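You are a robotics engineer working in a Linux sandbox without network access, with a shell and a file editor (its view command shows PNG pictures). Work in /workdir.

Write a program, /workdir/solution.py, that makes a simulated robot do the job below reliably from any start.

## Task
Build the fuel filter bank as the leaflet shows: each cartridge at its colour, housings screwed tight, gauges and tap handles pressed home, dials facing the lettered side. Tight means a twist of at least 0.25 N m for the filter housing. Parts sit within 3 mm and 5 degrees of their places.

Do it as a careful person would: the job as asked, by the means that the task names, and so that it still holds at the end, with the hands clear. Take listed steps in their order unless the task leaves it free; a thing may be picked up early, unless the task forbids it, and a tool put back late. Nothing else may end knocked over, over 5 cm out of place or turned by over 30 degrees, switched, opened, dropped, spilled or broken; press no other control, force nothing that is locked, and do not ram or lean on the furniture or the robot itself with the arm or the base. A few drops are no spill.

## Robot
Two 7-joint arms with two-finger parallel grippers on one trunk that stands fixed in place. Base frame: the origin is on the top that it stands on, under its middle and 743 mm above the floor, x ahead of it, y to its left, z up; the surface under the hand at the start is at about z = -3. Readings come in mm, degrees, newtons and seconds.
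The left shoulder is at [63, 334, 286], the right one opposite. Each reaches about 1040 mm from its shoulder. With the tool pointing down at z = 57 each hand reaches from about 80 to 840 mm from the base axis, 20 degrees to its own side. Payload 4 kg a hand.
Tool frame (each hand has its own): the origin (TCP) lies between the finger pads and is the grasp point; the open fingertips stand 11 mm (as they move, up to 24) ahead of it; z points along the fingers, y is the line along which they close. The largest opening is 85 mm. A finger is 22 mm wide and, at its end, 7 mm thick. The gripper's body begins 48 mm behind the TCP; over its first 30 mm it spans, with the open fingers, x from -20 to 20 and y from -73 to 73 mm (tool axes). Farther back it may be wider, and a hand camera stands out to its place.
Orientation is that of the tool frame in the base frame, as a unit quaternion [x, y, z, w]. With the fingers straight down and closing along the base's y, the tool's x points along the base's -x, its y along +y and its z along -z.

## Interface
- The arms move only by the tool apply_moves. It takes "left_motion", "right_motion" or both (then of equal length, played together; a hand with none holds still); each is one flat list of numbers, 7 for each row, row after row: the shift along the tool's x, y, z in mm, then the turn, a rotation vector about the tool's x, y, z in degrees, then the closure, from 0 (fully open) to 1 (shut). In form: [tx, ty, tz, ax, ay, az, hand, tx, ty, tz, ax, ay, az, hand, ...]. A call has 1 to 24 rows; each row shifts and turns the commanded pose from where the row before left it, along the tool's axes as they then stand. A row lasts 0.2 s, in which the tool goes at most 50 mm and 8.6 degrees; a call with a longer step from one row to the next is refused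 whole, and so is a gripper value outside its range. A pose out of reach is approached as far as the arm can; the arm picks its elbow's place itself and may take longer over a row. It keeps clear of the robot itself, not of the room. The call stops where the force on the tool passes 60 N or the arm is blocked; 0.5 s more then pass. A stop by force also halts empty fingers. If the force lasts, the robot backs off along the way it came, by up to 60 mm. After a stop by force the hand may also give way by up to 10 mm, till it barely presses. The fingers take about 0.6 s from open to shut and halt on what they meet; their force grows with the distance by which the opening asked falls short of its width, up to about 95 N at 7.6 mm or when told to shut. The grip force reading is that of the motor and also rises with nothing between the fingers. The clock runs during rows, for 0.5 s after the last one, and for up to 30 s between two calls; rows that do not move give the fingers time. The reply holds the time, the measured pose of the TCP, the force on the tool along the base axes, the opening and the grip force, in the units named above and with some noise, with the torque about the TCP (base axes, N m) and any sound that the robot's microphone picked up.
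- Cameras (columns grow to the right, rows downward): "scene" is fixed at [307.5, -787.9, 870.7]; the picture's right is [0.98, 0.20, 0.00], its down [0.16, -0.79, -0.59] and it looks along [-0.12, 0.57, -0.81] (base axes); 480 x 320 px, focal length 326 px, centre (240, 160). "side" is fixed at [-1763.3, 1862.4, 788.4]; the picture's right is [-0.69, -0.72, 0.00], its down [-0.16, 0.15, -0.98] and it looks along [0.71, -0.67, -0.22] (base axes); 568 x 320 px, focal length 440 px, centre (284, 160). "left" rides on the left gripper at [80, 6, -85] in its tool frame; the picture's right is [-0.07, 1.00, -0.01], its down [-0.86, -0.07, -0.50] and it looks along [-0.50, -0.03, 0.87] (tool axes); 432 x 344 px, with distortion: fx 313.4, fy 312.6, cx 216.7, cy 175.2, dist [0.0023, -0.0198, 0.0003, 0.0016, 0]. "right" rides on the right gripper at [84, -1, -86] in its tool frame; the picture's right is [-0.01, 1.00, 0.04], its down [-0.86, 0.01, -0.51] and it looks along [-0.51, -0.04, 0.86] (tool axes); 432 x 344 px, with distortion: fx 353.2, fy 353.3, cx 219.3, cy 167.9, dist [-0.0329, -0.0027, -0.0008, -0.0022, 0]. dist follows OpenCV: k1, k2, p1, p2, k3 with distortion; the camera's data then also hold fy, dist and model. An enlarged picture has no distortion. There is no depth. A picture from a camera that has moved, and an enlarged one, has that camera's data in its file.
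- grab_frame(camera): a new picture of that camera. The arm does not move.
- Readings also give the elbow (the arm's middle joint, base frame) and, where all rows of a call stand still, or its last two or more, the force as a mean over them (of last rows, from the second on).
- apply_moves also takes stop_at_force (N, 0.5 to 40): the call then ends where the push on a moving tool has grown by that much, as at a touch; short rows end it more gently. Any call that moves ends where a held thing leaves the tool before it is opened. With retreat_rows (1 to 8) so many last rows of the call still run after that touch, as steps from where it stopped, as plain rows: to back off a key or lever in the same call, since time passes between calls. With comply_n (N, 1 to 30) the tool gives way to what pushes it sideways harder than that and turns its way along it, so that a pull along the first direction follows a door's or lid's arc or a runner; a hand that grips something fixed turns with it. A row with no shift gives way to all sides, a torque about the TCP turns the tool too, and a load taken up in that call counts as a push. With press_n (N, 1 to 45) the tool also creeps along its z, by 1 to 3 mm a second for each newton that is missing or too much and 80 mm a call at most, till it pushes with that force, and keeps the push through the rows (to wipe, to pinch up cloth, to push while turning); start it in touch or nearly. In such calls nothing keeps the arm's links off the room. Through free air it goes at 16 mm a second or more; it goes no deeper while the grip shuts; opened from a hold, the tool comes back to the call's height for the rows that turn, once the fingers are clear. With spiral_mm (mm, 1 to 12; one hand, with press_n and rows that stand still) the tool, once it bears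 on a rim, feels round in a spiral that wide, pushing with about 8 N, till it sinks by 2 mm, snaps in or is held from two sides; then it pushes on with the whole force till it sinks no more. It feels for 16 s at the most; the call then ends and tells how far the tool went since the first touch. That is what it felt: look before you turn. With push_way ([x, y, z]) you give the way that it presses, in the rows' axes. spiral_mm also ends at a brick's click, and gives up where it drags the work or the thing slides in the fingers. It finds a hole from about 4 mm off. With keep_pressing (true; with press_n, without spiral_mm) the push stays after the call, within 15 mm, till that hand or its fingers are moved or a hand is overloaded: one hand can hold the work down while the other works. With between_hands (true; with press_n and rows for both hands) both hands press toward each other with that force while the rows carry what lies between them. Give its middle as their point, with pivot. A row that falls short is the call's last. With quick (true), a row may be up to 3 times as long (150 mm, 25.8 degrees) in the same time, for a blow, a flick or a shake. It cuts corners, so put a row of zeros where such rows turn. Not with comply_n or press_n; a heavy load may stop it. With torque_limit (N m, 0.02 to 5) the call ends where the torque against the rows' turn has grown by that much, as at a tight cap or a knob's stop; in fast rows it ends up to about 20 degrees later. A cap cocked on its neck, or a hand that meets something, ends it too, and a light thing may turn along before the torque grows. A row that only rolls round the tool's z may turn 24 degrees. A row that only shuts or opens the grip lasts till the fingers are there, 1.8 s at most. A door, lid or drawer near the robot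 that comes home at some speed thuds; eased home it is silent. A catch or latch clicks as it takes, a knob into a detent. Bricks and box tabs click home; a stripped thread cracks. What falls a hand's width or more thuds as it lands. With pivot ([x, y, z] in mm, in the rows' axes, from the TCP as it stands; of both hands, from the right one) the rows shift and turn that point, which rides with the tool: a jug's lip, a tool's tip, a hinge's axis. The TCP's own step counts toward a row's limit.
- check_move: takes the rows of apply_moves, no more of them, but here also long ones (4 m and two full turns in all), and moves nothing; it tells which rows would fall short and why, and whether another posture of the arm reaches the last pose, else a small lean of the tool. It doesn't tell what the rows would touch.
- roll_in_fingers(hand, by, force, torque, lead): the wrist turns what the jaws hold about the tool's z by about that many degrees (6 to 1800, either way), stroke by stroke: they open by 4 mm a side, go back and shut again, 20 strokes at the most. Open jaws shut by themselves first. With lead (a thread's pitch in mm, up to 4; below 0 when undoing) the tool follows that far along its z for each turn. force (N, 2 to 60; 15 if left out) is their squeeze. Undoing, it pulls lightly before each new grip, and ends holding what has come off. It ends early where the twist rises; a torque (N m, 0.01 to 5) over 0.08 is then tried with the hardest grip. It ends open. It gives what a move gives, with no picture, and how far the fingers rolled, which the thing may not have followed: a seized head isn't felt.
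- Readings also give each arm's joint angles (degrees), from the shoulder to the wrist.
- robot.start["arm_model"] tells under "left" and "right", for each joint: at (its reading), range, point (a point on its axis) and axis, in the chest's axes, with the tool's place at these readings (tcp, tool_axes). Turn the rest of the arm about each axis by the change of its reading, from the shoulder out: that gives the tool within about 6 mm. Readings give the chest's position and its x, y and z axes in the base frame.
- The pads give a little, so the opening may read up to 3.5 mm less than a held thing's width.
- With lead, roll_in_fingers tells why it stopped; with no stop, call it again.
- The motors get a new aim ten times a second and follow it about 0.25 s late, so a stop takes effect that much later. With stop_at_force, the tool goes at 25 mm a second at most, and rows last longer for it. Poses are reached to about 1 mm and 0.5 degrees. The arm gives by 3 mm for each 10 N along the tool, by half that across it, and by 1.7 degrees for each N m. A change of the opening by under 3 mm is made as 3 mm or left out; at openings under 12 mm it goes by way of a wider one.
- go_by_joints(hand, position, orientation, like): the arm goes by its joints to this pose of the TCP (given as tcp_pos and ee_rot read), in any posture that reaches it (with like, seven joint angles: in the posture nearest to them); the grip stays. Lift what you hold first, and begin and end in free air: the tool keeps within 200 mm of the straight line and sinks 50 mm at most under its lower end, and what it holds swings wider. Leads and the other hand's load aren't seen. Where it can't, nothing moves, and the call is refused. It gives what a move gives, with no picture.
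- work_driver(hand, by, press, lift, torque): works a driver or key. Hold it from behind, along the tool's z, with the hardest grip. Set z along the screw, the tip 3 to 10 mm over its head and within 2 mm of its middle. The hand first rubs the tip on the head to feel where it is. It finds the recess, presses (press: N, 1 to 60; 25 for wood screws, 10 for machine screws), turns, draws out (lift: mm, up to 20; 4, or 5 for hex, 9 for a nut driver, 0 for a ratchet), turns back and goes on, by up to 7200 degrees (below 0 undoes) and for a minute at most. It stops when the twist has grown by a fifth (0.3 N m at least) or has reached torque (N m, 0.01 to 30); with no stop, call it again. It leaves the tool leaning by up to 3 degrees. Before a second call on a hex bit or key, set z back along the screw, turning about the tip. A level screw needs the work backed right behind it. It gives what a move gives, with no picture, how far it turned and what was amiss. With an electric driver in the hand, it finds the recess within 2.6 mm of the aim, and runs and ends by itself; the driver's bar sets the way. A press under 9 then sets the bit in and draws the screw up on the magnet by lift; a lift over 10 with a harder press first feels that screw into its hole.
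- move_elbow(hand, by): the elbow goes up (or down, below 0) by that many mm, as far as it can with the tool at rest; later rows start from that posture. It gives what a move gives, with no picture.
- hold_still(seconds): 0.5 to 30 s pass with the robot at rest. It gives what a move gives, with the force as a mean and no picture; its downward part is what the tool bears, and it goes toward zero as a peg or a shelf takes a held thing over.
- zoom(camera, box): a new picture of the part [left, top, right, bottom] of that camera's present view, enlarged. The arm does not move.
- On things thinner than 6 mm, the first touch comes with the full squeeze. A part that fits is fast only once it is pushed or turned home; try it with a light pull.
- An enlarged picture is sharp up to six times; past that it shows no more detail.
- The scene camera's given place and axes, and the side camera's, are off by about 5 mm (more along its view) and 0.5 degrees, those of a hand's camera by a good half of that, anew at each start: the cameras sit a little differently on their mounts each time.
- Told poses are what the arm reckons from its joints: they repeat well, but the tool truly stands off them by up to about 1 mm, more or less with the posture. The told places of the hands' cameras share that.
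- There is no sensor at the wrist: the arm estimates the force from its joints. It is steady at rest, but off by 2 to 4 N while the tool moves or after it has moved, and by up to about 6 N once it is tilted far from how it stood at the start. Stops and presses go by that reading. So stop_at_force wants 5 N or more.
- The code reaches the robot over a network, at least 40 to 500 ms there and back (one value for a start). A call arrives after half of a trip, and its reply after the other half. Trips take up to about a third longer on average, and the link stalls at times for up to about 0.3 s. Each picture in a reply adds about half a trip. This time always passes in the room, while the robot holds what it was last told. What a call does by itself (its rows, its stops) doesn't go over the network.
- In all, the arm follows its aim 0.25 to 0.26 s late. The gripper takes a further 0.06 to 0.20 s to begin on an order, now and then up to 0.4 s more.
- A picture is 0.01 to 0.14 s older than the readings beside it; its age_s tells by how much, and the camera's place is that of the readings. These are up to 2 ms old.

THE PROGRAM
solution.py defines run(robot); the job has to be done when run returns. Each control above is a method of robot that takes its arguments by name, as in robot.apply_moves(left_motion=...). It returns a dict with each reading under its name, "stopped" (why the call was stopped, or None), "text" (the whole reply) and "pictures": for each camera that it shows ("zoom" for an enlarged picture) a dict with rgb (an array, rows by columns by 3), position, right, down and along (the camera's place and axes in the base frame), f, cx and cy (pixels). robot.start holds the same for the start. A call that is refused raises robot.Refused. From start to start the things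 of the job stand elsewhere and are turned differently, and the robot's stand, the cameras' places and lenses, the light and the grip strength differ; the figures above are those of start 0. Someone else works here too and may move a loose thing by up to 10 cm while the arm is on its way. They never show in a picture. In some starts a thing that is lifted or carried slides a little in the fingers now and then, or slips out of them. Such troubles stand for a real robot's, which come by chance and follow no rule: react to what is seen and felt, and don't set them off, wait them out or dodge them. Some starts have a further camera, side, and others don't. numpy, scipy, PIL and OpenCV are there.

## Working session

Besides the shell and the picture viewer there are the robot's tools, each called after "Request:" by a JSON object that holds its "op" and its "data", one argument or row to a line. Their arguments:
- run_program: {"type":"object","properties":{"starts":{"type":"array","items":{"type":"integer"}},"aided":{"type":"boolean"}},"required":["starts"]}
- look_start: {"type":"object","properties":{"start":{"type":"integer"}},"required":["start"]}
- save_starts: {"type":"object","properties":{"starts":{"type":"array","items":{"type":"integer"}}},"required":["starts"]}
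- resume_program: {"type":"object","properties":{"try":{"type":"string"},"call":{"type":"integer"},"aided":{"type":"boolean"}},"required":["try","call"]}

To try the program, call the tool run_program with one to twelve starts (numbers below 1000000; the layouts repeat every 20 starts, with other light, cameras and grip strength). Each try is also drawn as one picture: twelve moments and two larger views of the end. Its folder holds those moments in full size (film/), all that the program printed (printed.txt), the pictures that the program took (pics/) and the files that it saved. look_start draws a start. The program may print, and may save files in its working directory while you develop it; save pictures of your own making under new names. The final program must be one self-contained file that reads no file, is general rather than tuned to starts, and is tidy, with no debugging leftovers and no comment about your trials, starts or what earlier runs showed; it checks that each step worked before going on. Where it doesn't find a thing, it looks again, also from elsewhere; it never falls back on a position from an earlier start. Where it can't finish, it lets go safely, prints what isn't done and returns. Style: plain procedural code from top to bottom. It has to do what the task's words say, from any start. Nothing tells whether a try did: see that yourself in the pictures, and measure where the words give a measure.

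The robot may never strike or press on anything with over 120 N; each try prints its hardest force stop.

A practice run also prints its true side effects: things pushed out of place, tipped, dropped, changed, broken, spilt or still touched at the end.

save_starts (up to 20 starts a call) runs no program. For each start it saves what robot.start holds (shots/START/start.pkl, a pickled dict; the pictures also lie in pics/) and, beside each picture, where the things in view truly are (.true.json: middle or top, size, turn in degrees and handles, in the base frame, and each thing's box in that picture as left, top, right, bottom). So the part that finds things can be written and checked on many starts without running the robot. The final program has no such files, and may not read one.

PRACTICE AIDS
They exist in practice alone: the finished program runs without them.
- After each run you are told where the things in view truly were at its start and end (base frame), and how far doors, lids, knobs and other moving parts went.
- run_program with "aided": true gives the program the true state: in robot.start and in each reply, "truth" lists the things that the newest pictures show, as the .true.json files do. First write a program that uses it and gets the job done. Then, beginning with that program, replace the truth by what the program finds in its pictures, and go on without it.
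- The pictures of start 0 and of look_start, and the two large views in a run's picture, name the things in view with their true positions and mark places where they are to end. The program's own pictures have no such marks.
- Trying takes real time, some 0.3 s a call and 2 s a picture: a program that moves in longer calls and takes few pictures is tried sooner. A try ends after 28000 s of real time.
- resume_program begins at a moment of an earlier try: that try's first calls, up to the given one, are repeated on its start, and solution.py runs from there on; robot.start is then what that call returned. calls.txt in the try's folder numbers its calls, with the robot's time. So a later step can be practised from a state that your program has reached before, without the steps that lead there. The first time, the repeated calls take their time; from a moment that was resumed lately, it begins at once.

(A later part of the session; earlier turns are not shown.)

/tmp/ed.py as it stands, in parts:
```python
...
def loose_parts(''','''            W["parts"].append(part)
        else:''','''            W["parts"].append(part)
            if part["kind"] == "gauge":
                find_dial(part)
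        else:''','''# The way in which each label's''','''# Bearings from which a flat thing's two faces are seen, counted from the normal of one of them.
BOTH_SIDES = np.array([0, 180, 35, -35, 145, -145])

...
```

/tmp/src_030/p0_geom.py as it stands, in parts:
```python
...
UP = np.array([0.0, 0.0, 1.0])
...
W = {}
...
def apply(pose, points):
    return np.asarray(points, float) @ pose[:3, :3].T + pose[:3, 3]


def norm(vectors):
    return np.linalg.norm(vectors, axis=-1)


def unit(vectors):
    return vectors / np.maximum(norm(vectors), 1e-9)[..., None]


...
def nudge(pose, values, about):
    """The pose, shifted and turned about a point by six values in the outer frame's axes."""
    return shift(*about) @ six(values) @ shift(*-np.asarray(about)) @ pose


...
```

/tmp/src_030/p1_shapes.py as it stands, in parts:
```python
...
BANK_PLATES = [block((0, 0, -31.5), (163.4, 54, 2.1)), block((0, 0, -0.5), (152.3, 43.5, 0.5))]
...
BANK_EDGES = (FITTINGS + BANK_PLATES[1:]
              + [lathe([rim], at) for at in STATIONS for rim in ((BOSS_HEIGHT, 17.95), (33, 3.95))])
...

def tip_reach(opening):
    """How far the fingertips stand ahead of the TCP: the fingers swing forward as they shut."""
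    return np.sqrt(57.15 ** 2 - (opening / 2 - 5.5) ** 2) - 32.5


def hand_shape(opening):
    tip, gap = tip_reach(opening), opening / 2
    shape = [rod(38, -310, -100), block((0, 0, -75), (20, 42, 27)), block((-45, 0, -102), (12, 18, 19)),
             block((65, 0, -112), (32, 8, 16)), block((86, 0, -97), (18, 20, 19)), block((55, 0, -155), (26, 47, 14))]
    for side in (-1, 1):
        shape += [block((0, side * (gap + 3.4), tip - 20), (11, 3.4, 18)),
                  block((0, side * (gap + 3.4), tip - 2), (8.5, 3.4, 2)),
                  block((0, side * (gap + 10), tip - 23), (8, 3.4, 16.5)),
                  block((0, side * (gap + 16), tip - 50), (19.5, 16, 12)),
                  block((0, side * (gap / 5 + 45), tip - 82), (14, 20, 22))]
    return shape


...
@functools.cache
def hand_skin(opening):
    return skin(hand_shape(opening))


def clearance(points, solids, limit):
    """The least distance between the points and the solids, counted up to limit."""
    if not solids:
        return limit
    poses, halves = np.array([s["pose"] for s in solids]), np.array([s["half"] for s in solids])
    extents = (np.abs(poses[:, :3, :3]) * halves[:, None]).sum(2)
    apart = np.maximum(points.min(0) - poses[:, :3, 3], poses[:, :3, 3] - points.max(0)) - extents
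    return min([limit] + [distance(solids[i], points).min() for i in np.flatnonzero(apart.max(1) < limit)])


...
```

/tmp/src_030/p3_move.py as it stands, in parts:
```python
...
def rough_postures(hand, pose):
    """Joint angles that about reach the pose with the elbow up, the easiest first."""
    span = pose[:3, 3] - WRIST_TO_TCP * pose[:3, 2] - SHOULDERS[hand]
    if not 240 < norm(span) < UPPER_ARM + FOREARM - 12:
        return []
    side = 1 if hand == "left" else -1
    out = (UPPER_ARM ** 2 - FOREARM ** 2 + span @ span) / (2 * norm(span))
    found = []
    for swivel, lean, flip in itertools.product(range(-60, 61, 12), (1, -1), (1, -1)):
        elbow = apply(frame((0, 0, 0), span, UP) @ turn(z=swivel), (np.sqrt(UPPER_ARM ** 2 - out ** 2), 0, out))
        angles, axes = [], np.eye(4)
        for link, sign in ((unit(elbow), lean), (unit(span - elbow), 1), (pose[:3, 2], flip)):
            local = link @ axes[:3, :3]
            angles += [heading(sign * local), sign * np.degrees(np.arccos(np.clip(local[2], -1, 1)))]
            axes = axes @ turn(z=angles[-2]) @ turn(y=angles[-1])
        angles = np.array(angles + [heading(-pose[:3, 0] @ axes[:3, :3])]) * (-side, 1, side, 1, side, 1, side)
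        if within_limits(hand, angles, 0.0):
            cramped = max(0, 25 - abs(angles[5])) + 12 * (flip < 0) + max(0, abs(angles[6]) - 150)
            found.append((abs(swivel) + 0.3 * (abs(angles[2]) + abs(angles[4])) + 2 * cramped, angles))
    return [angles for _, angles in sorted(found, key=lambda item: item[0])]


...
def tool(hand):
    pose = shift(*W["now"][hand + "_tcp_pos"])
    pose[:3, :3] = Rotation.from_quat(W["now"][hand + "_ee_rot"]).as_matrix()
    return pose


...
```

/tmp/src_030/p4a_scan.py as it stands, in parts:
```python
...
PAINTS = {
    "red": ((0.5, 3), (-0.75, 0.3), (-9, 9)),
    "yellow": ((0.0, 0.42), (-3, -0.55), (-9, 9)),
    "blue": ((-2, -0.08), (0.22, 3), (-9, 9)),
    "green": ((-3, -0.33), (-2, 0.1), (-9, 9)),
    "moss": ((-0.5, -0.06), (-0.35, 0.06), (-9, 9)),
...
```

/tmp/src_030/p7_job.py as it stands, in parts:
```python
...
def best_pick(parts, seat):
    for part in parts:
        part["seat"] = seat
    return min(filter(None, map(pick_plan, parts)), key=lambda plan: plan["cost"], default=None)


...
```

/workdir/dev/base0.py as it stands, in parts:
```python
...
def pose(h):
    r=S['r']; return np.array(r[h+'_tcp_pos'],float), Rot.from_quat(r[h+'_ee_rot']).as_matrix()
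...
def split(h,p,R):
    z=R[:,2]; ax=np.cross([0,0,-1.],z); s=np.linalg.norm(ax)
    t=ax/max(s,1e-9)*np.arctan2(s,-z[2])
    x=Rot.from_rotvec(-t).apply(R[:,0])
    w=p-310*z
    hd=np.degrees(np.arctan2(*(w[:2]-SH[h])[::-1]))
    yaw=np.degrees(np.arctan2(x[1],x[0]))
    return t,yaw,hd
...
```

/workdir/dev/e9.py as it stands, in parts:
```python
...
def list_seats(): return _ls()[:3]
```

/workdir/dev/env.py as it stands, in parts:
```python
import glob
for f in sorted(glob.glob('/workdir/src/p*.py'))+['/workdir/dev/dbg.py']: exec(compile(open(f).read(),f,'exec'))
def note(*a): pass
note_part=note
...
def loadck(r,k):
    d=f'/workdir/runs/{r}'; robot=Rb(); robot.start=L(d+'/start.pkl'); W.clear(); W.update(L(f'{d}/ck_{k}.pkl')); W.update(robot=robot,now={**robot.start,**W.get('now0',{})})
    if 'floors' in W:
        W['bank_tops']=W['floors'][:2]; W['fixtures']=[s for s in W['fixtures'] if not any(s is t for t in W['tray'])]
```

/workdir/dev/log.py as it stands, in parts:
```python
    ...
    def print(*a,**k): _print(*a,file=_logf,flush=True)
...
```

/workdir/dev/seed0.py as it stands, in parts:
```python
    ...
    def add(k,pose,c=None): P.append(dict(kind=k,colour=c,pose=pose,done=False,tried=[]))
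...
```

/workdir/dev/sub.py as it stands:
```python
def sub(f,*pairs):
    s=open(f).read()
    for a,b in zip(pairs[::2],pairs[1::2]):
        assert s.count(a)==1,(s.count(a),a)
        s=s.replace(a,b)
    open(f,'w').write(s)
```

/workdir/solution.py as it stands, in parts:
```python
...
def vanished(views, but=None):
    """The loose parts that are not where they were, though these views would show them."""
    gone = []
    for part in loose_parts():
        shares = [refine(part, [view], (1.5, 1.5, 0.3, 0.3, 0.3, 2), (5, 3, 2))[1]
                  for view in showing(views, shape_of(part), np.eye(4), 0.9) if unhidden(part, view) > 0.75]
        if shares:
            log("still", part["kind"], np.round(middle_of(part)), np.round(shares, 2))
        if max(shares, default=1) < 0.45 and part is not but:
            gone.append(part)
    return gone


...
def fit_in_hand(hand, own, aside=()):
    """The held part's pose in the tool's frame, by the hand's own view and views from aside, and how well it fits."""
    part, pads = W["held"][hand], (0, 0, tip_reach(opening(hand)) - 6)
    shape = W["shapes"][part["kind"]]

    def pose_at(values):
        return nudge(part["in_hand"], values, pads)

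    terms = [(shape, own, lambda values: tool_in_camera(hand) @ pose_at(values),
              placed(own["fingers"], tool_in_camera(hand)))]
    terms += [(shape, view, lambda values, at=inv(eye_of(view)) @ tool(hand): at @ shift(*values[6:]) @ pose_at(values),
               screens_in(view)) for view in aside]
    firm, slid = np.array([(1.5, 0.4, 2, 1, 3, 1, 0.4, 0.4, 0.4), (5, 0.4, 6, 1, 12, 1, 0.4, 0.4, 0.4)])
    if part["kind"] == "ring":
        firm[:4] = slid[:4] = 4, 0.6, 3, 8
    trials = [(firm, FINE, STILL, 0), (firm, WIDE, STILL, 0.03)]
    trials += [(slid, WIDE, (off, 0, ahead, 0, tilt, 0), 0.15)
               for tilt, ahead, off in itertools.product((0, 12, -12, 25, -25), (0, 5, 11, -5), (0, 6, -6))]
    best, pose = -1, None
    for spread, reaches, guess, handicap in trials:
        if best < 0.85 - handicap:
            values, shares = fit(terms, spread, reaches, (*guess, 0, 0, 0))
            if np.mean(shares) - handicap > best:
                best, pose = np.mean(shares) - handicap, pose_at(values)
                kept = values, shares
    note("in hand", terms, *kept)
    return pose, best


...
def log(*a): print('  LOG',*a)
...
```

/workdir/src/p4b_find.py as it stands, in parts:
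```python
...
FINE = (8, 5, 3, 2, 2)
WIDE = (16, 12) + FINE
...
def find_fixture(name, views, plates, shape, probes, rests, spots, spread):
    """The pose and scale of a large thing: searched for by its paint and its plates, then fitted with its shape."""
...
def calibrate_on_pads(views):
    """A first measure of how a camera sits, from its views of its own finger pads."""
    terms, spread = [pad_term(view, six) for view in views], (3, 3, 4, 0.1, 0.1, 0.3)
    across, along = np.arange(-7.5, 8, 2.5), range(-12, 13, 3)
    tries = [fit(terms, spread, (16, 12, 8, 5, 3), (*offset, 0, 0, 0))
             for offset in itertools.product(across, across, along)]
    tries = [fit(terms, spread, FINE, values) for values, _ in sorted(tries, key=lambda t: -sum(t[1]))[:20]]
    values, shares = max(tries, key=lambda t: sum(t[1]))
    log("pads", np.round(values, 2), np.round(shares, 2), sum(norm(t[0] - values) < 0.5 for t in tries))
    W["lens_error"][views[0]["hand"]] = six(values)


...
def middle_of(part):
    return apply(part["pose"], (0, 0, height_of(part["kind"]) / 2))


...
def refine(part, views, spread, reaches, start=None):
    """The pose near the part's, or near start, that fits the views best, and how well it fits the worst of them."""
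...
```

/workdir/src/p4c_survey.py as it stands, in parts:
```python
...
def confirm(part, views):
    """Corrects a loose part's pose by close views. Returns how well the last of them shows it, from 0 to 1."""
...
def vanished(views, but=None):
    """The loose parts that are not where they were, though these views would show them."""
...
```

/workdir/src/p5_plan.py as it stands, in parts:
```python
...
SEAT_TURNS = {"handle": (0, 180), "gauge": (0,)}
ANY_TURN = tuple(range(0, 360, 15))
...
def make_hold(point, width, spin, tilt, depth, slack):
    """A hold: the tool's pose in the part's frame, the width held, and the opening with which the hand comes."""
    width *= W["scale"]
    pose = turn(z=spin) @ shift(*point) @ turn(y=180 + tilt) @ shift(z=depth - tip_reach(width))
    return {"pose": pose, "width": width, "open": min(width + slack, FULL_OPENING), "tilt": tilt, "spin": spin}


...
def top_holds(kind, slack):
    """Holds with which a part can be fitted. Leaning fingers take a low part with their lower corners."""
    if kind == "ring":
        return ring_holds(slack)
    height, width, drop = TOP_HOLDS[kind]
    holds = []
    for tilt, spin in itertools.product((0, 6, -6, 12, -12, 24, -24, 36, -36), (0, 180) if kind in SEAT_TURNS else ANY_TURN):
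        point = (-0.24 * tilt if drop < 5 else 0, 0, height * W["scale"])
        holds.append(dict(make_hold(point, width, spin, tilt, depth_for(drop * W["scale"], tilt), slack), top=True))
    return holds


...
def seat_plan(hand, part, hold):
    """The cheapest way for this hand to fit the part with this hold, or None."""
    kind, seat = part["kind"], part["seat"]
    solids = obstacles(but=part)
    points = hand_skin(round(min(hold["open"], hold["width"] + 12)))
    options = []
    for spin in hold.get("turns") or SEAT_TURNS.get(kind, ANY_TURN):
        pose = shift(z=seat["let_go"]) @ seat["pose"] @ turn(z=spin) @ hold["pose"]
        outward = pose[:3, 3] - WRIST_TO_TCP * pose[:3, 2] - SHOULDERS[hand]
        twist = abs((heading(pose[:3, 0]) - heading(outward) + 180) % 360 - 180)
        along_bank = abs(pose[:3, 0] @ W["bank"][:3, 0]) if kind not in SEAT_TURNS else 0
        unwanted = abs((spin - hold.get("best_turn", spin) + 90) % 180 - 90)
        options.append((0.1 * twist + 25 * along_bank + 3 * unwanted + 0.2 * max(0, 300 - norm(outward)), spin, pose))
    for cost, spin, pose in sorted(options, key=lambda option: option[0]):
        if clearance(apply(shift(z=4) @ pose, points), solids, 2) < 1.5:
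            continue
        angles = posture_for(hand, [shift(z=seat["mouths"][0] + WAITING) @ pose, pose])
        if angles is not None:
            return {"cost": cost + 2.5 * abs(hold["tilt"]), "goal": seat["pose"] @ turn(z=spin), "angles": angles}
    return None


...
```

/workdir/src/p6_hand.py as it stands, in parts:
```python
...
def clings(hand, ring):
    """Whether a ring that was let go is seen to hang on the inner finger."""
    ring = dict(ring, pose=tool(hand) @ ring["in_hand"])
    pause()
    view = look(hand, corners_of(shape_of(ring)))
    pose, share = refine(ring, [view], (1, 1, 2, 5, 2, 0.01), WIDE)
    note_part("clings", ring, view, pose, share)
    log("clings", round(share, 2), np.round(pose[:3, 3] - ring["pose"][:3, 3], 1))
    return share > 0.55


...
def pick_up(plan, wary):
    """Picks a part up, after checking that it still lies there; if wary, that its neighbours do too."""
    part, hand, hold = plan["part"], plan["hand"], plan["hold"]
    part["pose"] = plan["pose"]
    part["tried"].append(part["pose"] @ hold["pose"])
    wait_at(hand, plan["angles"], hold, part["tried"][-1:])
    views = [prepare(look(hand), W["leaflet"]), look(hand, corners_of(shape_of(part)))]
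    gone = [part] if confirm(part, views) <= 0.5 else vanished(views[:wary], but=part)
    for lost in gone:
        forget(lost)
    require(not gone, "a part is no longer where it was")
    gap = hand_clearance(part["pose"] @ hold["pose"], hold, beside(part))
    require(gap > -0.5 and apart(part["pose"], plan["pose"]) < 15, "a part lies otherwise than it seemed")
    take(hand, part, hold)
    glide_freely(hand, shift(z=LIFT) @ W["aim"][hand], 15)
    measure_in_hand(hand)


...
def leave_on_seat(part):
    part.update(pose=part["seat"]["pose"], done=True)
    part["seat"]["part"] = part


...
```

View /tmp/m.png

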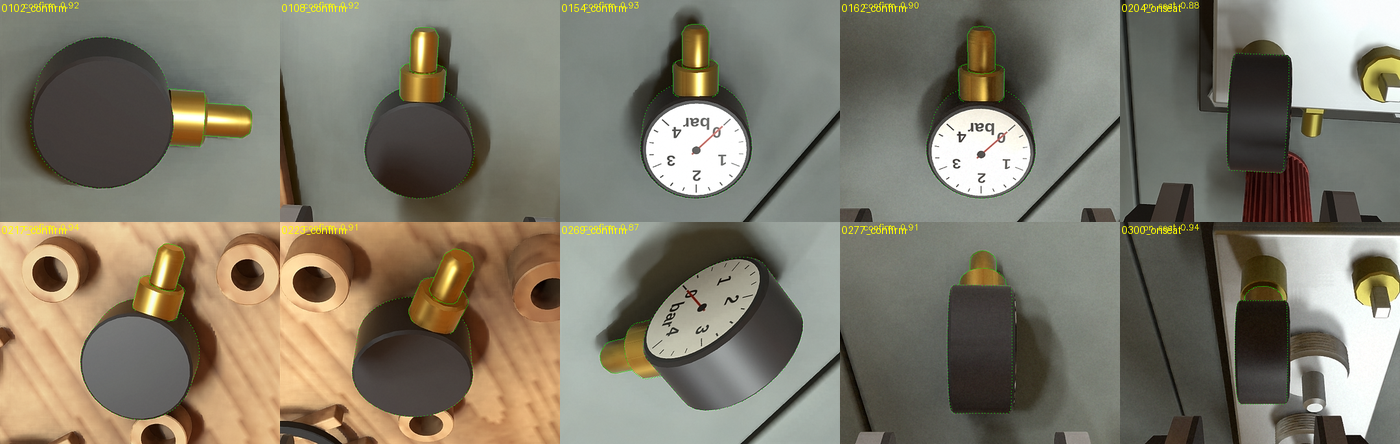

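```bash
cd /workdir; cat > dev/t_ring.py <<'E'
exec(open('/workdir/dev/env.py').read())
import time
rng=np.random.default_rng(0); seen=set()
for d in sorted(glob.glob('/workdir/runs/0[23][0246]_start*'),reverse=True):
    n=int(d.split('start')[1])%20
    if not os.path.exists(d+'/ck_0.pkl') or n in seen or n%2!=int(sys.argv[1]): continue
    seen.add(n); loadck(os.path.basename(d),0); out=[]; t=time.time()
    for seat in list_seats()[:3]:
        plan=best_pick(loose_parts(seat),seat)
        if not plan: out.append('NONE'); continue
        part,hold=plan['part'],plan['hold']; ok=0; pads=(0,0,18)
        for i in range(8):
            p=nudge(hold['pose'],(0,0,-rng.uniform(0,2),0,0,rng.uniform(-15,15)),apply(hold['pose'],(-10.9,0,24)))
            p=nudge(p,(0,0,0,*unit(np.cross(UP,p[:3,1]))*rng.uniform(-8,8)),apply(p,(-10.9,0,24)))
            ok+=bool(seat_plan(plan['hand'],part,dict(hold,pose=p)))
        out.append(f"{plan['hand'][0]} c{plan['cost']:.0f} t{hold['tilt']} ok{ok}"); leave_on_seat(part)
    print(n,out,round(time.time()-t),flush=True)
E
python3 dev/t_ring.py 0 > /tmp/a.txt & python3 dev/t_ring.py 1 > /tmp/b.txt; wait; cat /tmp/a.txt /tmp/b.txt
```

```text
10 ['r c132 t32 ok8', 'r c131 t32 ok8', 'r c131 t32 ok8'] 5
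6 ['l c142 t32 ok8', 'r c142 t32 ok8', 'r c137 t32 ok8'] 4
8 ['r c132 t32 ok8', 'r c131 t32 ok8', 'l c130 t32 ok8'] 4
4 ['r c132 t32 ok8', 'r c132 t32 ok8', 'r c133 t32 ok8'] 4
2 ['l c138 t32 ok8', 'r c141 t32 ok8', 'r c141 t32 ok8'] 5
0 ['r c131 t32 ok8', 'r c131 t32 ok8', 'l c139 t32 ok8'] 4
18 ['r c134 t32 ok8', 'l c140 t32 ok8', 'r c143 t32 ok8'] 5
16 ['r c131 t32 ok8', 'r c132 t32 ok8', 'r c138 t32 ok8'] 4
14 ['r c131 t32 ok8', 'l c135 t32 ok8', 'r c141 t32 ok8'] 6
12 ['r c130 t32 ok8', 'l c133 t32 ok8', 'l c135 t32 ok8'] 5
19 ['l c142 t32 ok8', 'l c141 t32 ok8', 'r c136 t32 ok8'] 7
11 ['r c142 t32 ok8', 'r c143 t32 ok8', 'r c140 t32 ok8'] 4
9 ['r c131 t32 ok8', 'r c132 t32 ok8', 'r c132 t32 ok8'] 5
7 ['r c131 t32 ok8', 'r c131 t32 ok8', 'r c137 t32 ok8'] 5
5 ['r c132 t32 ok8', 'l c131 t32 ok8', 'r c134 t32 ok8'] 4
3 ['r c131 t32 ok8', 'r c131 t32 ok8', 'l c136 t32 ok8'] 4
1 ['r c132 t32 ok8', 'l c137 t32 ok8', 'l c137 t32 ok8'] 5
15 ['r c131 t32 ok8', 'r c135 t32 ok8', 'l c137 t32 ok8'] 5
13 ['r c131 t32 ok8', 'l c131 t32 ok8', 'l c133 t32 ok8'] 5
17 ['l c131 t32 ok8', 'r c136 t32 ok8', 'l c137 t32 ok8'] 5
```

```bash
cd /workdir && cat > dev/final.py <<'E'
# builds the tidy solution.py from src
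import glob,re,sys
text="\n\n\n".join(open(f).read().strip("\n") for f in sorted(glob.glob('/workdir/src/p*.py')))+"\n"
text=text.replace('''        if shares:
            log("still"''','''        log("still"''').replace("                kept = values, shares\n","")
text="".join(l for l in text.splitlines(True) if not re.match(r'\s*(log|note|note_part)\(',l))
out=sys.argv[1] if len(sys.argv)>1 else '/workdir/solution.py'
open(out,'w').write(text); compile(text,out,'exec')
for i,l in enumerate(text.splitlines(),1):
    if len(l)>120: print(i,len(l),l)
print(len(text.splitlines()),'lines')
E
python3 dev/final.py /tmp/final.py; python3 -m pyflakes /tmp/final.py 2>&1 | head; python3 - <<'E'
import ast,re,collections
t=open('/tmp/final.py').read(); tree=ast.parse(t)
names=[n.name for n in tree.body if isinstance(n,(ast.FunctionDef,ast.ClassDef))]+[x.id for n in tree.body if isinstance(n,ast.Assign) for tg in n.targets for x in ast.walk(tg) if isinstance(x,ast.Name)]
loads=collections.Counter(n.id for n in ast.walk(tree) if isinstance(n,ast.Name) and isinstance(n.ctx,ast.Load))
print('unused',[n for n in names if not loads[n]], 'dups',[n for n,c in collections.Counter(names).items() if c>1])
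for f in ast.walk(tree):
    if isinstance(f,ast.FunctionDef):
        st={n.id for n in ast.walk(f) if isinstance(n,ast.Name) and isinstance(n.ctx,ast.Store)}|{a.arg for a in f.args.args}
        ld={n.id for n in ast.walk(f) if isinstance(n,ast.Name) and isinstance(n.ctx,ast.Load)}
        if st-ld-{'_'}: print(f.name,'unused',st-ld-{'_'})
        if st&set(names): print(f.name,'shadows',st&set(names))
E
```

```text
849 124     """Adds maps to a view: what the robot and the screens leave seen, where each paint is, and edges by their direction."""
860 123     view["paints"] = np.array([((tint > low) & (tint < high)).all(-1) for low, high in map(np.transpose, PAINTS.values())])
993 122     W["bank"], W["scale"] = find_fixture("bank", views, BANK_PLATES, BANK_EDGES, probes, rests, spots, (5, 5, 6, 2, 0.04))
1471 125     for tilt, spin in itertools.product((0, 6, -6, 12, -12, 24, -24, 36, -36), (0, 180) if kind in SEAT_TURNS else ANY_TURN):
1916 122     results = [refine(part, [view], (0.7, 0.7, 3, tilt, tilt, 2), (12,) + FINE, part["pose"] @ start) for start in starts]
1953 122     options = [(plan["cost"] + 18 * abs(hold["tilt"]) + 0.1 * norm(tool(hand)[:3, 3] - middle_of(part)), plan, hand, hold)
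2062 124     """The seats in the leaflet's order. Mouths are the heights above the seat at which the part's foot enters something."""
2173 lines
python3.13: No module named pyflakes
unused ['run'] dups []
tip_reach shadows {'opening'}
hand_shape shadows {'opening'}
skin shadows {'grid'}
hand_skin shadows {'opening'}
clearance shadows {'apart'}
rough_postures shadows {'link'}
calibrate_on_pads unused {'shares'}
clings unused {'pose'}
```

```bash
cd /workdir && cat > /tmp/ed.py <<'E'
exec(open('/workdir/dev/sub.py').read())
sub('src/p4a_scan.py','''    """Adds maps to a view: what the robot and the screens leave seen, where each paint is, and edges by their direction."""''',
'''    """Adds maps to a view: what the robot and the screens leave seen, where each paint is, and edges by direction."""''',
'''    view["paints"] = np.array([((tint > low) & (tint < high)).all(-1) for low, high in map(np.transpose, PAINTS.values())])''',
'''    view["paints"] = np.array([((tint > low) & (tint < high)).all(-1)
                               for low, high in map(np.transpose, PAINTS.values())])''')
sub('src/p4b_find.py','''    W["bank"], W["scale"] = find_fixture("bank", views, BANK_PLATES, BANK_EDGES, probes, rests, spots, (5, 5, 6, 2, 0.04))''',
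'''    W["bank"], W["scale"] = find_fixture("bank", views, BANK_PLATES, BANK_EDGES, probes, rests, spots,
                                         (5, 5, 6, 2, 0.04))''')
sub('src/p5_plan.py','''    holds = []
    for tilt, spin in itertools.product((0, 6, -6, 12, -12, 24, -24, 36, -36), (0, 180) if kind in SEAT_TURNS else ANY_TURN):''',
'''    holds, spins = [], (0, 180) if kind in SEAT_TURNS else ANY_TURN
    for tilt, spin in itertools.product((0, 6, -6, 12, -12, 24, -24, 36, -36), spins):''')
sub('src/p6_hand.py','''    results = [refine(part, [view], (0.7, 0.7, 3, tilt, tilt, 2), (12,) + FINE, part["pose"] @ start) for start in starts]''',
'''    results = [refine(part, [view], (0.7, 0.7, 3, tilt, tilt, 2), (12,) + FINE, part["pose"] @ start)
               for start in starts]''',
'''    options = [(plan["cost"] + 18 * abs(hold["tilt"]) + 0.1 * norm(tool(hand)[:3, 3] - middle_of(part)), plan, hand, hold)
               for hand in HANDS for hold in holds if (plan := seat_plan(hand, part, hold))]
''','''    options = []
    for hand, hold in itertools.product(HANDS, holds):
        plan = seat_plan(hand, part, hold)
        if plan:
            cost = plan["cost"] + 18 * abs(hold["tilt"]) + 0.1 * norm(tool(hand)[:3, 3] - middle_of(part))
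            options.append((cost, plan, hand, hold))
''','''    pose, share = refine(ring, [view], (1, 1, 2, 5, 2, 0.01), WIDE)
    note_part("clings", ring, view, pose, share)
    log("clings", round(share, 2), np.round(pose[:3, 3] - ring["pose"][:3, 3], 1))
''','''    _, share = refine(ring, [view], (1, 1, 2, 5, 2, 0.01), WIDE)
    note_part("clings", ring, view, _, share)
    log("clings", round(share, 2), np.round(_[:3, 3] - ring["pose"][:3, 3], 1))
''','''    gone = [part] if confirm(part, views) <= 0.5 else vanished(views[:wary], but=part)
''','''    if confirm(part, views) > 0.5:
        gone = vanished(views[:1], but=part) if wary else []
    else:
        gone = [part]
''')
sub('src/p7_job.py','''    """The seats in the leaflet's order. Mouths are the heights above the seat at which the part's foot enters something."""''',
'''    """The seats in the leaflet's order. Mouths are the heights above a seat at which its part enters something."""''')
sub('src/p4b_find.py','''    values, shares = max(tries, key=lambda t: sum(t[1]))
    log("pads", np.round(values, 2), np.round(shares, 2)''','''    values, _ = max(tries, key=lambda t: sum(t[1]))
    log("pads", np.round(values, 2), np.round(_, 2)''')
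s=open('src/p1_shapes.py').read()
s=s.replace('tip_reach(opening)','tip_reach(width)').replace('opening / 2','width / 2').replace('hand_shape(opening)','hand_shape(width)').replace('hand_skin(opening)','hand_skin(width)')
import re
s=re.sub(r'\bgrid\b','mesh',s); s=s.replace('    apart = np.max','    gaps = np.max').replace('apart.max(1)','gaps.max(1)')
open('src/p1_shapes.py','w').write(s)
sub('src/p3_move.py','for link, sign in ((unit','for limb, sign in ((unit','local = link @ axes','local = limb @ axes')
E
python3 /tmp/ed.py; python3 dev/final.py /tmp/final.py; rm -f dev/resume.txt; bash dev/mk.sh dev/e7.py; rm -rf /tmp/src_033; cp -r src /tmp/src_033; python3 dev/t_bank.py 2 200; df -h /workdir | tail -1
```

```text
2183 lines
[248. 356.  30.] -86 1.04 []
/dev/vda        252G  8.9G   73G  11% /
```

Request:
{"op": "run_program", "data": {
  "starts": [52,53,54,56,57,58,65,71,64]
}}

```text
start 52: the program ran to its end; ended at 2172 s after 1023 calls; force stops 0; side effects: none; picture: runs/033_start52/film.png
truly, at the start (base frame, mm): seal ring middle [300.0, -303.0, 19.0], turned -103.0 degrees; core tube middle [494.0, -316.0, 42.0], turned -72.0 degrees; coarse cartridge middle [343.0, 211.0, 33.0], turned -43.0 degrees; end plug middle [191.0, -212.0, 12.0], turned -22.0 degrees; seal ring middle [297.0, -378.0, 19.0], turned 76.0 degrees; core tube middle [479.0, -377.0, 42.0], turned 139.0 degrees; medium cartridge middle [250.0, 341.0, 33.0], turned 99.0 degrees; end plug middle [187.0, -306.0, 12.0], turned -52.0 degrees; seal ring middle [286.0, -446.0, 19.0], turned 72.0 degrees; core tube middle [454.0, -448.0, 42.0], turned -144.0 degrees; fine cartridge middle [360.0, 274.0, 33.0], turned 154.0 degrees; end plug middle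 [467.0, -246.0, 12.0], turned -102.0 degrees; filter housing middle [521.0, 397.0, 24.0], turned -51.0 degrees; filter housing middle [450.0, 251.0, 24.0], turned -138.0 degrees; filter housing middle [379.0, 114.0, 24.0], turned -117.0 degrees; pressure gauge middle [425.0, -285.0, 19.0], turned -64.0 degrees
truly, at the end (base frame, mm): core tube middle [280.0, 3.0, 82.0], turned 35.0 degrees; coarse cartridge middle [280.0, 2.0, 82.0], turned -105.0 degrees; end plug middle [280.0, 2.0, 117.0], turned 35.0 degrees; seal ring middle [287.0, -75.0, 36.0], turned 119.0 degrees; core tube middle [294.0, -152.0, 82.0], turned -105.0 degrees; medium cartridge middle [287.0, -75.0, 82.0], turned 150.0 degrees; end plug middle [294.0, -153.0, 117.0], turned -72.0 degrees; seal ring middle [295.0, -152.0, 36.0], turned 132.0 degrees; core tube middle [288.0, -75.0, 82.0], turned -14.0 degrees; fine cartridge middle [294.0, -153.0, 82.0], turned -150.0 degrees; end plug middle [288.0, -74.0, 117.0], turned -3.0 degrees; filter housing middle [294.0, -152.0, 88.0], turned 160.0 degrees; filter housing middle [280.0, 3.0, 88.0], turned 163.0 degrees; filter housing middle [287.0, -75.0, 88.0], turned 153.0 degrees; pressure gauge middle [300.0, 63.0, 68.0], turned -85.0 degrees; red tap handle middle [250.0, 58.0, 58.0], turned 95.0 degrees
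The filter bank is built.
 wall 3039 MB 360

start 53: the program ran to its end; ended at 2721 s after 1122 calls; force stops 0; side effects: none; picture: runs/033_start53/film.png
truly, at the start (base frame, mm): seal ring middle [235.0, -239.0, 12.0], turned -88.0 degrees; core tube middle [414.0, -253.0, 35.0], turned -92.0 degrees; coarse cartridge middle [176.0, 146.0, 26.0], turned -87.0 degrees; end plug middle [178.0, -25.0, 6.0], turned 102.0 degrees; seal ring middle [230.0, -303.0, 12.0], turned 87.0 degrees; core tube middle [422.0, -314.0, 35.0], turned 5.0 degrees; medium cartridge middle [378.0, 212.0, 26.0], turned 118.0 degrees; end plug middle [154.0, -404.0, 6.0], turned -154.0 degrees; seal ring middle [221.0, -379.0, 12.0], turned 61.0 degrees; core tube middle [405.0, -370.0, 35.0], turned -128.0 degrees; fine cartridge middle [270.0, 312.0, 26.0], turned -72.0 degrees; end plug middle [136.0, -180.0, 6.0], turned 126.0 degrees; filter housing middle [441.0, 402.0, 17.0], turned -149.0 degrees; filter housing middle [423.0, 277.0, 17.0], turned -64.0 degrees; filter housing middle [409.0, 126.0, 17.0], turned -131.0 degrees; pressure gauge middle [359.0, -317.0, 12.0], turned -125.0 degrees
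truly, at the end (base frame, mm): seal ring middle [278.0, -83.0, 29.0], turned -168.0 degrees; core tube middle [275.0, 71.0, 75.0], turned -3.0 degrees; coarse cartridge middle [275.0, 71.0, 75.0], turned -67.0 degrees; end plug middle [275.0, 71.0, 109.0], turned 169.0 degrees; core tube middle [276.0, -6.0, 75.0], turned 63.0 degrees; medium cartridge middle [276.0, -6.0, 75.0], turned 162.0 degrees; end plug middle [278.0, -83.0, 109.0], turned 172.0 degrees; core tube middle [278.0, -82.0, 75.0], turned -115.0 degrees; fine cartridge middle [278.0, -82.0, 75.0], turned -28.0 degrees; end plug middle [277.0, -6.0, 109.0], turned -161.0 degrees; filter housing middle [276.0, -5.0, 80.0], turned 143.0 degrees; filter housing middle [278.0, -82.0, 80.0], turned 141.0 degrees; filter housing middle [274.0, 71.0, 80.0], turned 140.0 degrees; pressure gauge middle [303.0, -139.0, 61.0], turned -90.0 degrees; red tap handle middle [249.0, 128.0, 51.0], turned 91.0 degrees; pressure gauge middle [298.0, 129.0, 61.0], turned -89.0 degrees
Setback with a ring: a part lies otherwise than it seemed.
Setback with a ring: the right arm was stopped (stopped in row 5 (right hand): the held thing left the tool; the commanded pose is now the measured one).
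Setback with a tube: a part is no longer where it was.
The filter bank is built.
 wall 3472 MB 327

start 54: the program ran to its end; ended at 2339 s after 1058 calls; force stops 0; side effects: none; picture: runs/033_start54/film.png
truly, at the start (base frame, mm): seal ring middle [298.0, -382.0, 13.0], turned -86.0 degrees; core tube middle [510.0, -373.0, 39.0], turned -1.0 degrees; coarse cartridge middle [196.0, 161.0, 28.0], turned -61.0 degrees; end plug middle [156.0, -351.0, 6.0], turned 101.0 degrees; seal ring middle [303.0, -460.0, 13.0], turned 88.0 degrees; core tube middle [486.0, -440.0, 39.0], turned -1.0 degrees; medium cartridge middle [191.0, -8.0, 28.0], turned 159.0 degrees; end plug middle [368.0, -151.0, 6.0], turned -6.0 degrees; seal ring middle [312.0, -540.0, 13.0], turned -90.0 degrees; core tube middle [516.0, -538.0, 39.0], turned 101.0 degrees; fine cartridge middle [286.0, 381.0, 28.0], turned 81.0 degrees; end plug middle [497.0, -327.0, 16.0], turned 74.0 degrees; filter housing middle [420.0, 325.0, 18.0], turned -23.0 degrees; filter housing middle [363.0, 188.0, 18.0], turned -38.0 degrees; filter housing middle [364.0, 36.0, 18.0], turned 86.0 degrees; pressure gauge middle [545.0, -364.0, 5.0], turned 127.0 degrees
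truly, at the end (base frame, mm): seal ring middle [275.0, -8.0, 31.0], turned -7.0 degrees; core tube middle [275.0, -9.0, 82.0], turned 30.0 degrees; coarse cartridge middle [275.0, -9.0, 82.0], turned -31.0 degrees; end plug middle [284.0, -180.0, 120.0], turned 76.0 degrees; seal ring middle [278.0, -95.0, 31.0], turned 145.0 degrees; core tube middle [279.0, -94.0, 82.0], turned 116.0 degrees; medium cartridge middle [279.0, -94.0, 82.0], turned -151.0 degrees; end plug middle [275.0, -9.0, 120.0], turned 36.0 degrees; seal ring middle [283.0, -179.0, 31.0], turned -43.0 degrees; core tube middle [283.0, -179.0, 82.0], turned -124.0 degrees; fine cartridge middle [284.0, -179.0, 82.0], turned 84.0 degrees; end plug middle [280.0, -94.0, 120.0], turned -171.0 degrees; filter housing middle [279.0, -94.0, 88.0], turned 45.0 degrees; filter housing middle [274.0, -9.0, 88.0], turned 46.0 degrees; filter housing middle [283.0, -179.0, 88.0], turned 16.0 degrees; pressure gauge middle [313.0, -241.0, 67.0], turned -87.0 degrees
The filter bank is built.
 wall 3137 MB 362

start 56: the program ran to its end; ended at 2102 s after 1052 calls; force stops 0; side effects: none; picture: runs/033_start56/film.png
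truly, at the start (base frame, mm): seal ring middle [196.0, -299.0, 11.0], turned 82.0 degrees; core tube middle [372.0, -313.0, 35.0], turned -30.0 degrees; coarse cartridge middle [250.0, 362.0, 25.0], turned -51.0 degrees; end plug middle [180.0, -65.0, 5.0], turned 49.0 degrees; seal ring middle [197.0, -368.0, 11.0], turned 84.0 degrees; core tube middle [384.0, -369.0, 35.0], turned 106.0 degrees; medium cartridge middle [384.0, 303.0, 25.0], turned -89.0 degrees; end plug middle [221.0, -157.0, 5.0], turned -110.0 degrees; seal ring middle [197.0, -446.0, 11.0], turned 102.0 degrees; core tube middle [379.0, -421.0, 35.0], turned 18.0 degrees; fine cartridge middle [210.0, 141.0, 25.0], turned 48.0 degrees; end plug middle [428.0, -172.0, 5.0], turned -89.0 degrees; filter housing middle [459.0, 464.0, 16.0], turned -34.0 degrees; filter housing middle [500.0, 238.0, 16.0], turned 70.0 degrees; filter housing middle [376.0, 241.0, 16.0], turned 157.0 degrees; pressure gauge middle [345.0, -384.0, 11.0], turned -171.0 degrees
truly, at the end (base frame, mm): seal ring middle [288.0, 63.0, 28.0], turned 170.0 degrees; core tube middle [288.0, 64.0, 75.0], turned 26.0 degrees; coarse cartridge middle [288.0, 64.0, 75.0], turned 10.0 degrees; end plug middle [289.0, 64.0, 111.0], turned 137.0 degrees; seal ring middle [286.0, -16.0, 28.0], turned -141.0 degrees; core tube middle [287.0, -15.0, 75.0], turned 167.0 degrees; medium cartridge middle [287.0, -15.0, 75.0], turned -160.0 degrees; end plug middle [285.0, -95.0, 111.0], turned -108.0 degrees; seal ring middle [284.0, -95.0, 28.0], turned -135.0 degrees; core tube middle [285.0, -95.0, 75.0], turned 138.0 degrees; fine cartridge middle [285.0, -95.0, 75.0], turned 84.0 degrees; end plug middle [287.0, -15.0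, 111.0], turned -6.0 degrees; filter housing middle [288.0, 63.0, 81.0], turned 167.0 degrees; filter housing middle [287.0, -16.0, 81.0], turned 170.0 degrees; filter housing middle [285.0, -95.0, 81.0], turned 170.0 degrees; pressure gauge middle [309.0, -154.0, 61.0], turned -91.0 degrees
Setback with a gauge: the right hand missed the gauge.
The filter bank is built.
 wall 2905 MB 332

start 57: the program ran to its end; ended at 2280 s after 1089 calls; force stops 0; side effects: none; picture: runs/033_start57/film.png
truly, at the start (base frame, mm): seal ring middle [241.0, -339.0, 12.0], turned 79.0 degrees; core tube middle [395.0, -351.0, 36.0], turned -138.0 degrees; coarse cartridge middle [352.0, 367.0, 26.0], turned -146.0 degrees; end plug middle [205.0, -577.0, 6.0], turned 125.0 degrees; seal ring middle [233.0, -413.0, 12.0], turned -102.0 degrees; core tube middle [418.0, -389.0, 36.0], turned -70.0 degrees; medium cartridge middle [441.0, 222.0, 26.0], turned 124.0 degrees; end plug middle [322.0, -396.0, 16.0], turned 11.0 degrees; seal ring middle [232.0, -486.0, 12.0], turned 90.0 degrees; core tube middle [434.0, -476.0, 36.0], turned -173.0 degrees; fine cartridge middle [300.0, 111.0, 26.0], turned -135.0 degrees; end plug middle [142.0, -431.0, 6.0], turned 77.0 degrees; filter housing middle [469.0, 348.0, 17.0], turned 6.0 degrees; filter housing middle [573.0, 229.0, 17.0], turned -173.0 degrees; filter housing middle [443.0, 57.0, 17.0], turned 10.0 degrees; pressure gauge middle [460.0, -420.0, 8.0], turned 100.0 degrees
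truly, at the end (base frame, mm): seal ring middle [286.0, -14.0, 29.0], turned -171.0 degrees; core tube middle [287.0, -14.0, 77.0], turned -126.0 degrees; coarse cartridge middle [286.0, -14.0, 77.0], turned 96.0 degrees; end plug middle [287.0, -14.0, 112.0], turned -7.0 degrees; seal ring middle [282.0, -93.0, 29.0], turned 9.0 degrees; core tube middle [282.0, -94.0, 77.0], turned 50.0 degrees; medium cartridge middle [283.0, -93.0, 77.0], turned 33.0 degrees; end plug middle [283.0, -93.0, 112.0], turned 155.0 degrees; seal ring middle [277.0, -174.0, 29.0], turned 169.0 degrees; core tube middle [278.0, -174.0, 77.0], turned -40.0 degrees; fine cartridge middle [278.0, -173.0, 77.0], turned -112.0 degrees; end plug middle [278.0, -173.0, 112.0], turned 99.0 degrees; filter housing middle [282.0, -94.0, 83.0], turned 165.0 degrees; filter housing middle [278.0, -173.0, 83.0], turned -71.0 degrees; filter housing middle [286.0, -14.0, 83.0], turned -14.0 degrees; pressure gauge middle [300.0, -234.0, 63.0], turned -92.0 degrees
The filter bank is built.
 wall 3156 MB 568

start 58: the program ran to its end; ended at 2038 s after 1031 calls; force stops 0; side effects: none; picture: runs/033_start58/film.png
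truly, at the start (base frame, mm): seal ring middle [179.0, -500.0, 10.0], turned -47.0 degrees; core tube middle [329.0, -401.0, 34.0], turned -153.0 degrees; coarse cartridge middle [144.0, 34.0, 25.0], turned 70.0 degrees; end plug middle [168.0, -306.0, 4.0], turned -126.0 degrees; seal ring middle [226.0, -552.0, 10.0], turned -46.0 degrees; core tube middle [342.0, -436.0, 34.0], turned -33.0 degrees; medium cartridge middle [351.0, 156.0, 25.0], turned -163.0 degrees; end plug middle [362.0, -186.0, 4.0], turned -38.0 degrees; seal ring middle [268.0, -608.0, 10.0], turned -52.0 degrees; core tube middle [383.0, -496.0, 34.0], turned -63.0 degrees; fine cartridge middle [323.0, 296.0, 25.0], turned 28.0 degrees; end plug middle [211.0, -216.0, 4.0], turned 115.0 degrees; filter housing middle [450.0, 211.0, 16.0], turned -63.0 degrees; filter housing middle [147.0, 140.0, 42.0], turned -99.0 degrees; filter housing middle [390.0, 37.0, 16.0], turned 32.0 degrees; pressure gauge middle [449.0, -434.0, 1.0], turned 173.0 degrees
truly, at the end (base frame, mm): seal ring middle [287.0, -89.0, 27.0], turned 48.0 degrees; core tube middle [280.0, -11.0, 74.0], turned -46.0 degrees; coarse cartridge middle [280.0, -12.0, 74.0], turned 98.0 degrees; end plug middle [293.0, -166.0, 108.0], turned -170.0 degrees; seal ring middle [280.0, -11.0, 27.0], turned 85.0 degrees; core tube middle [286.0, -89.0, 74.0], turned 93.0 degrees; medium cartridge middle [286.0, -89.0, 74.0], turned -103.0 degrees; end plug middle [280.0, -11.0, 108.0], turned -35.0 degrees; seal ring middle [293.0, -166.0, 27.0], turned 21.0 degrees; core tube middle [293.0, -166.0, 74.0], turned 75.0 degrees; fine cartridge middle [293.0, -166.0, 74.0], turned -34.0 degrees; end plug middle [286.0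, -89.0, 108.0], turned 151.0 degrees; filter housing middle [293.0, -166.0, 79.0], turned -111.0 degrees; filter housing middle [280.0, -12.0, 79.0], turned -96.0 degrees; filter housing middle [286.0, -89.0, 79.0], turned -110.0 degrees; pressure gauge middle [299.0, 48.0, 60.0], turned -86.0 degrees
The filter bank is built.
 wall 2785 MB 360

start 65: the program ran to its end; ended at 2158 s after 1034 calls; force stops 0; side effects: none; picture: runs/033_start65/film.png
truly, at the start (base frame, mm): seal ring middle [189.0, -248.0, 16.0], turned -73.0 degrees; core tube middle [376.0, -263.0, 39.0], turned 127.0 degrees; coarse cartridge middle [194.0, 248.0, 30.0], turned -150.0 degrees; end plug middle [329.0, -199.0, 10.0], turned 122.0 degrees; seal ring middle [187.0, -315.0, 16.0], turned -92.0 degrees; core tube middle [349.0, -342.0, 39.0], turned 175.0 degrees; medium cartridge middle [296.0, 202.0, 30.0], turned 41.0 degrees; end plug middle [125.0, -268.0, 10.0], turned -26.0 degrees; seal ring middle [194.0, -386.0, 16.0], turned 100.0 degrees; core tube middle [357.0, -374.0, 39.0], turned -78.0 degrees; fine cartridge middle [189.0, 503.0, 30.0], turned 170.0 degrees; end plug middle [296.0, -393.0, 19.0], turned 21.0 degrees; filter housing middle [333.0, 398.0, 21.0], turned -100.0 degrees; filter housing middle [455.0, 324.0, 21.0], turned 110.0 degrees; filter housing middle [417.0, 133.0, 21.0], turned -116.0 degrees; pressure gauge middle [270.0, -281.0, 16.0], turned -49.0 degrees
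truly, at the end (base frame, mm): coarse cartridge middle [268.0, 70.0, 79.0], turned -129.0 degrees; medium cartridge middle [259.0, -6.0, 79.0], turned 55.0 degrees; seal ring middle [249.0, -83.0, 33.0], turned -144.0 degrees; fine cartridge middle [250.0, -83.0, 79.0], turned -60.0 degrees; end plug middle [268.0, 70.0, 113.0], turned -18.0 degrees; filter housing middle [249.0, -83.0, 84.0], turned 114.0 degrees; filter housing middle [267.0, 70.0, 84.0], turned 124.0 degrees; filter housing middle [258.0, -7.0, 84.0], turned 123.0 degrees; pressure gauge middle [267.0, -142.0, 65.0], turned -97.0 degrees; red tap handle middle [250.0, 129.0, 55.0], turned 83.0 degrees; pressure gauge middle [298.0, 123.0, 65.0], turned -96.0 degrees; green tap handle middle [219.0, -136.0, 55.0], turned 83.0 degrees; filter parts board middle [274.0, -317.0, 10.0], turned -91.0 degrees
The filter bank is built.
 wall 3014 MB 332

start 71: the program ran to its end; ended at 2229 s after 1070 calls; force stops 0; side effects: none; picture: runs/033_start71/film.png
truly, at the start (base frame, mm): seal ring middle [109.0, -653.0, 13.0], turned -56.0 degrees; core tube middle [253.0, -553.0, 38.0], turned -125.0 degrees; coarse cartridge middle [398.0, -213.0, 28.0], turned -132.0 degrees; end plug middle [327.0, -302.0, 7.0], turned 66.0 degrees; seal ring middle [137.0, -724.0, 13.0], turned -76.0 degrees; core tube middle [319.0, -645.0, 38.0], turned 137.0 degrees; medium cartridge middle [271.0, 130.0, 28.0], turned 37.0 degrees; end plug middle [223.0, -538.0, 7.0], turned 33.0 degrees; seal ring middle [171.0, -787.0, 13.0], turned 94.0 degrees; core tube middle [329.0, -726.0, 38.0], turned 177.0 degrees; fine cartridge middle [236.0, 1.0, 28.0], turned -34.0 degrees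; end plug middle [428.0, -832.0, 7.0], turned -97.0 degrees; filter housing middle [435.0, 118.0, 19.0], turned 21.0 degrees; filter housing middle [386.0, 17.0, 19.0], turned 178.0 degrees; filter housing middle [439.0, -93.0, 19.0], turned 17.0 degrees; pressure gauge middle [490.0, -654.0, 3.0], turned 157.0 degrees
truly, at the end (base frame, mm): seal ring middle [265.0, -422.0, 31.0], turned -75.0 degrees; core tube middle [265.0, -422.0, 79.0], turned -116.0 degrees; coarse cartridge middle [262.0, -260.0, 79.0], turned -113.0 degrees; end plug middle [265.0, -423.0, 115.0], turned 77.0 degrees; seal ring middle [263.0, -342.0, 31.0], turned 13.0 degrees; core tube middle [263.0, -341.0, 79.0], turned 128.0 degrees; medium cartridge middle [264.0, -341.0, 79.0], turned 28.0 degrees; end plug middle [263.0, -340.0, 115.0], turned 100.0 degrees; seal ring middle [262.0, -261.0, 31.0], turned -163.0 degrees; core tube middle [262.0, -260.0, 79.0], turned -47.0 degrees; fine cartridge middle [265.0, -422.0, 79.0], turned -117.0 degrees; end plug middle [262.0, -260.0, 115.0], turned 42.0 degrees; filter housing middle [262.0, -261.0, 85.0], turned 33.0 degrees; filter housing middle [263.0, -341.0, 85.0], turned 36.0 degrees; filter housing middle [265.0, -422.0, 85.0], turned 2.0 degrees; pressure gauge middle [291.0, -481.0, 65.0], turned -90.0 degrees
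The filter bank is built.
 wall 3030 MB 370

start 64: the program ran to its end; ended at 1944 s after 998 calls; force stops 0; side effects: none; picture: runs/033_start64/film.png
truly, at the start (base frame, mm): seal ring middle [219.0, -234.0, 11.0], turned -111.0 degrees; core tube middle [407.0, -232.0, 35.0], turned -11.0 degrees; coarse cartridge middle [299.0, 360.0, 25.0], turned -145.0 degrees; end plug middle [210.0, -451.0, 4.0], turned -70.0 degrees; seal ring middle [210.0, -306.0, 11.0], turned 103.0 degrees; core tube middle [382.0, -304.0, 35.0], turned -143.0 degrees; medium cartridge middle [327.0, 445.0, 25.0], turned -91.0 degrees; end plug middle [430.0, -13.0, 4.0], turned 64.0 degrees; seal ring middle [200.0, -377.0, 11.0], turned 97.0 degrees; core tube middle [407.0, -391.0, 35.0], turned -101.0 degrees; fine cartridge middle [352.0, 241.0, 25.0], turned -35.0 degrees; end plug middle [432.0, -387.0, 4.0], turned -93.0 degrees; filter housing middle [458.0, 502.0, 16.0], turned 114.0 degrees; filter housing middle [422.0, 351.0, 16.0], turned 147.0 degrees; filter housing middle [414.0, 148.0, 16.0], turned 160.0 degrees; pressure gauge middle [473.0, -250.0, 1.0], turned 113.0 degrees
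truly, at the end (base frame, mm): seal ring middle [262.0, 107.0, 28.0], turned -36.0 degrees; core tube middle [262.0, 107.0, 76.0], turned 70.0 degrees; coarse cartridge middle [263.0, 107.0, 76.0], turned -179.0 degrees; end plug middle [253.0, -51.0, 111.0], turned -60.0 degrees; seal ring middle [258.0, 28.0, 28.0], turned -147.0 degrees; core tube middle [257.0, 28.0, 76.0], turned -53.0 degrees; medium cartridge middle [258.0, 28.0, 76.0], turned -116.0 degrees; end plug middle [263.0, 107.0, 111.0], turned 39.0 degrees; seal ring middle [253.0, -51.0, 28.0], turned -140.0 degrees; core tube middle [253.0, -51.0, 76.0], turned 25.0 degrees; fine cartridge middle [253.0, -52.0, 76.0], turned -40.0 degrees; end plug middle [257.0, 28.0, 111.0], turned -71.0 degrees; filter housing middle [253.0, -52.0, 81.0], turned -20.0 degrees; filter housing middle [258.0, 28.0, 81.0], turned -18.0 degrees; filter housing middle [262.0, 107.0, 81.0], turned -22.0 degrees; pressure gauge middle [291.0, 165.0, 61.0], turned -93.0 degrees
Setback with a tube: a part is no longer where it was.
The filter bank is built.
 wall 2824 MB 329
```

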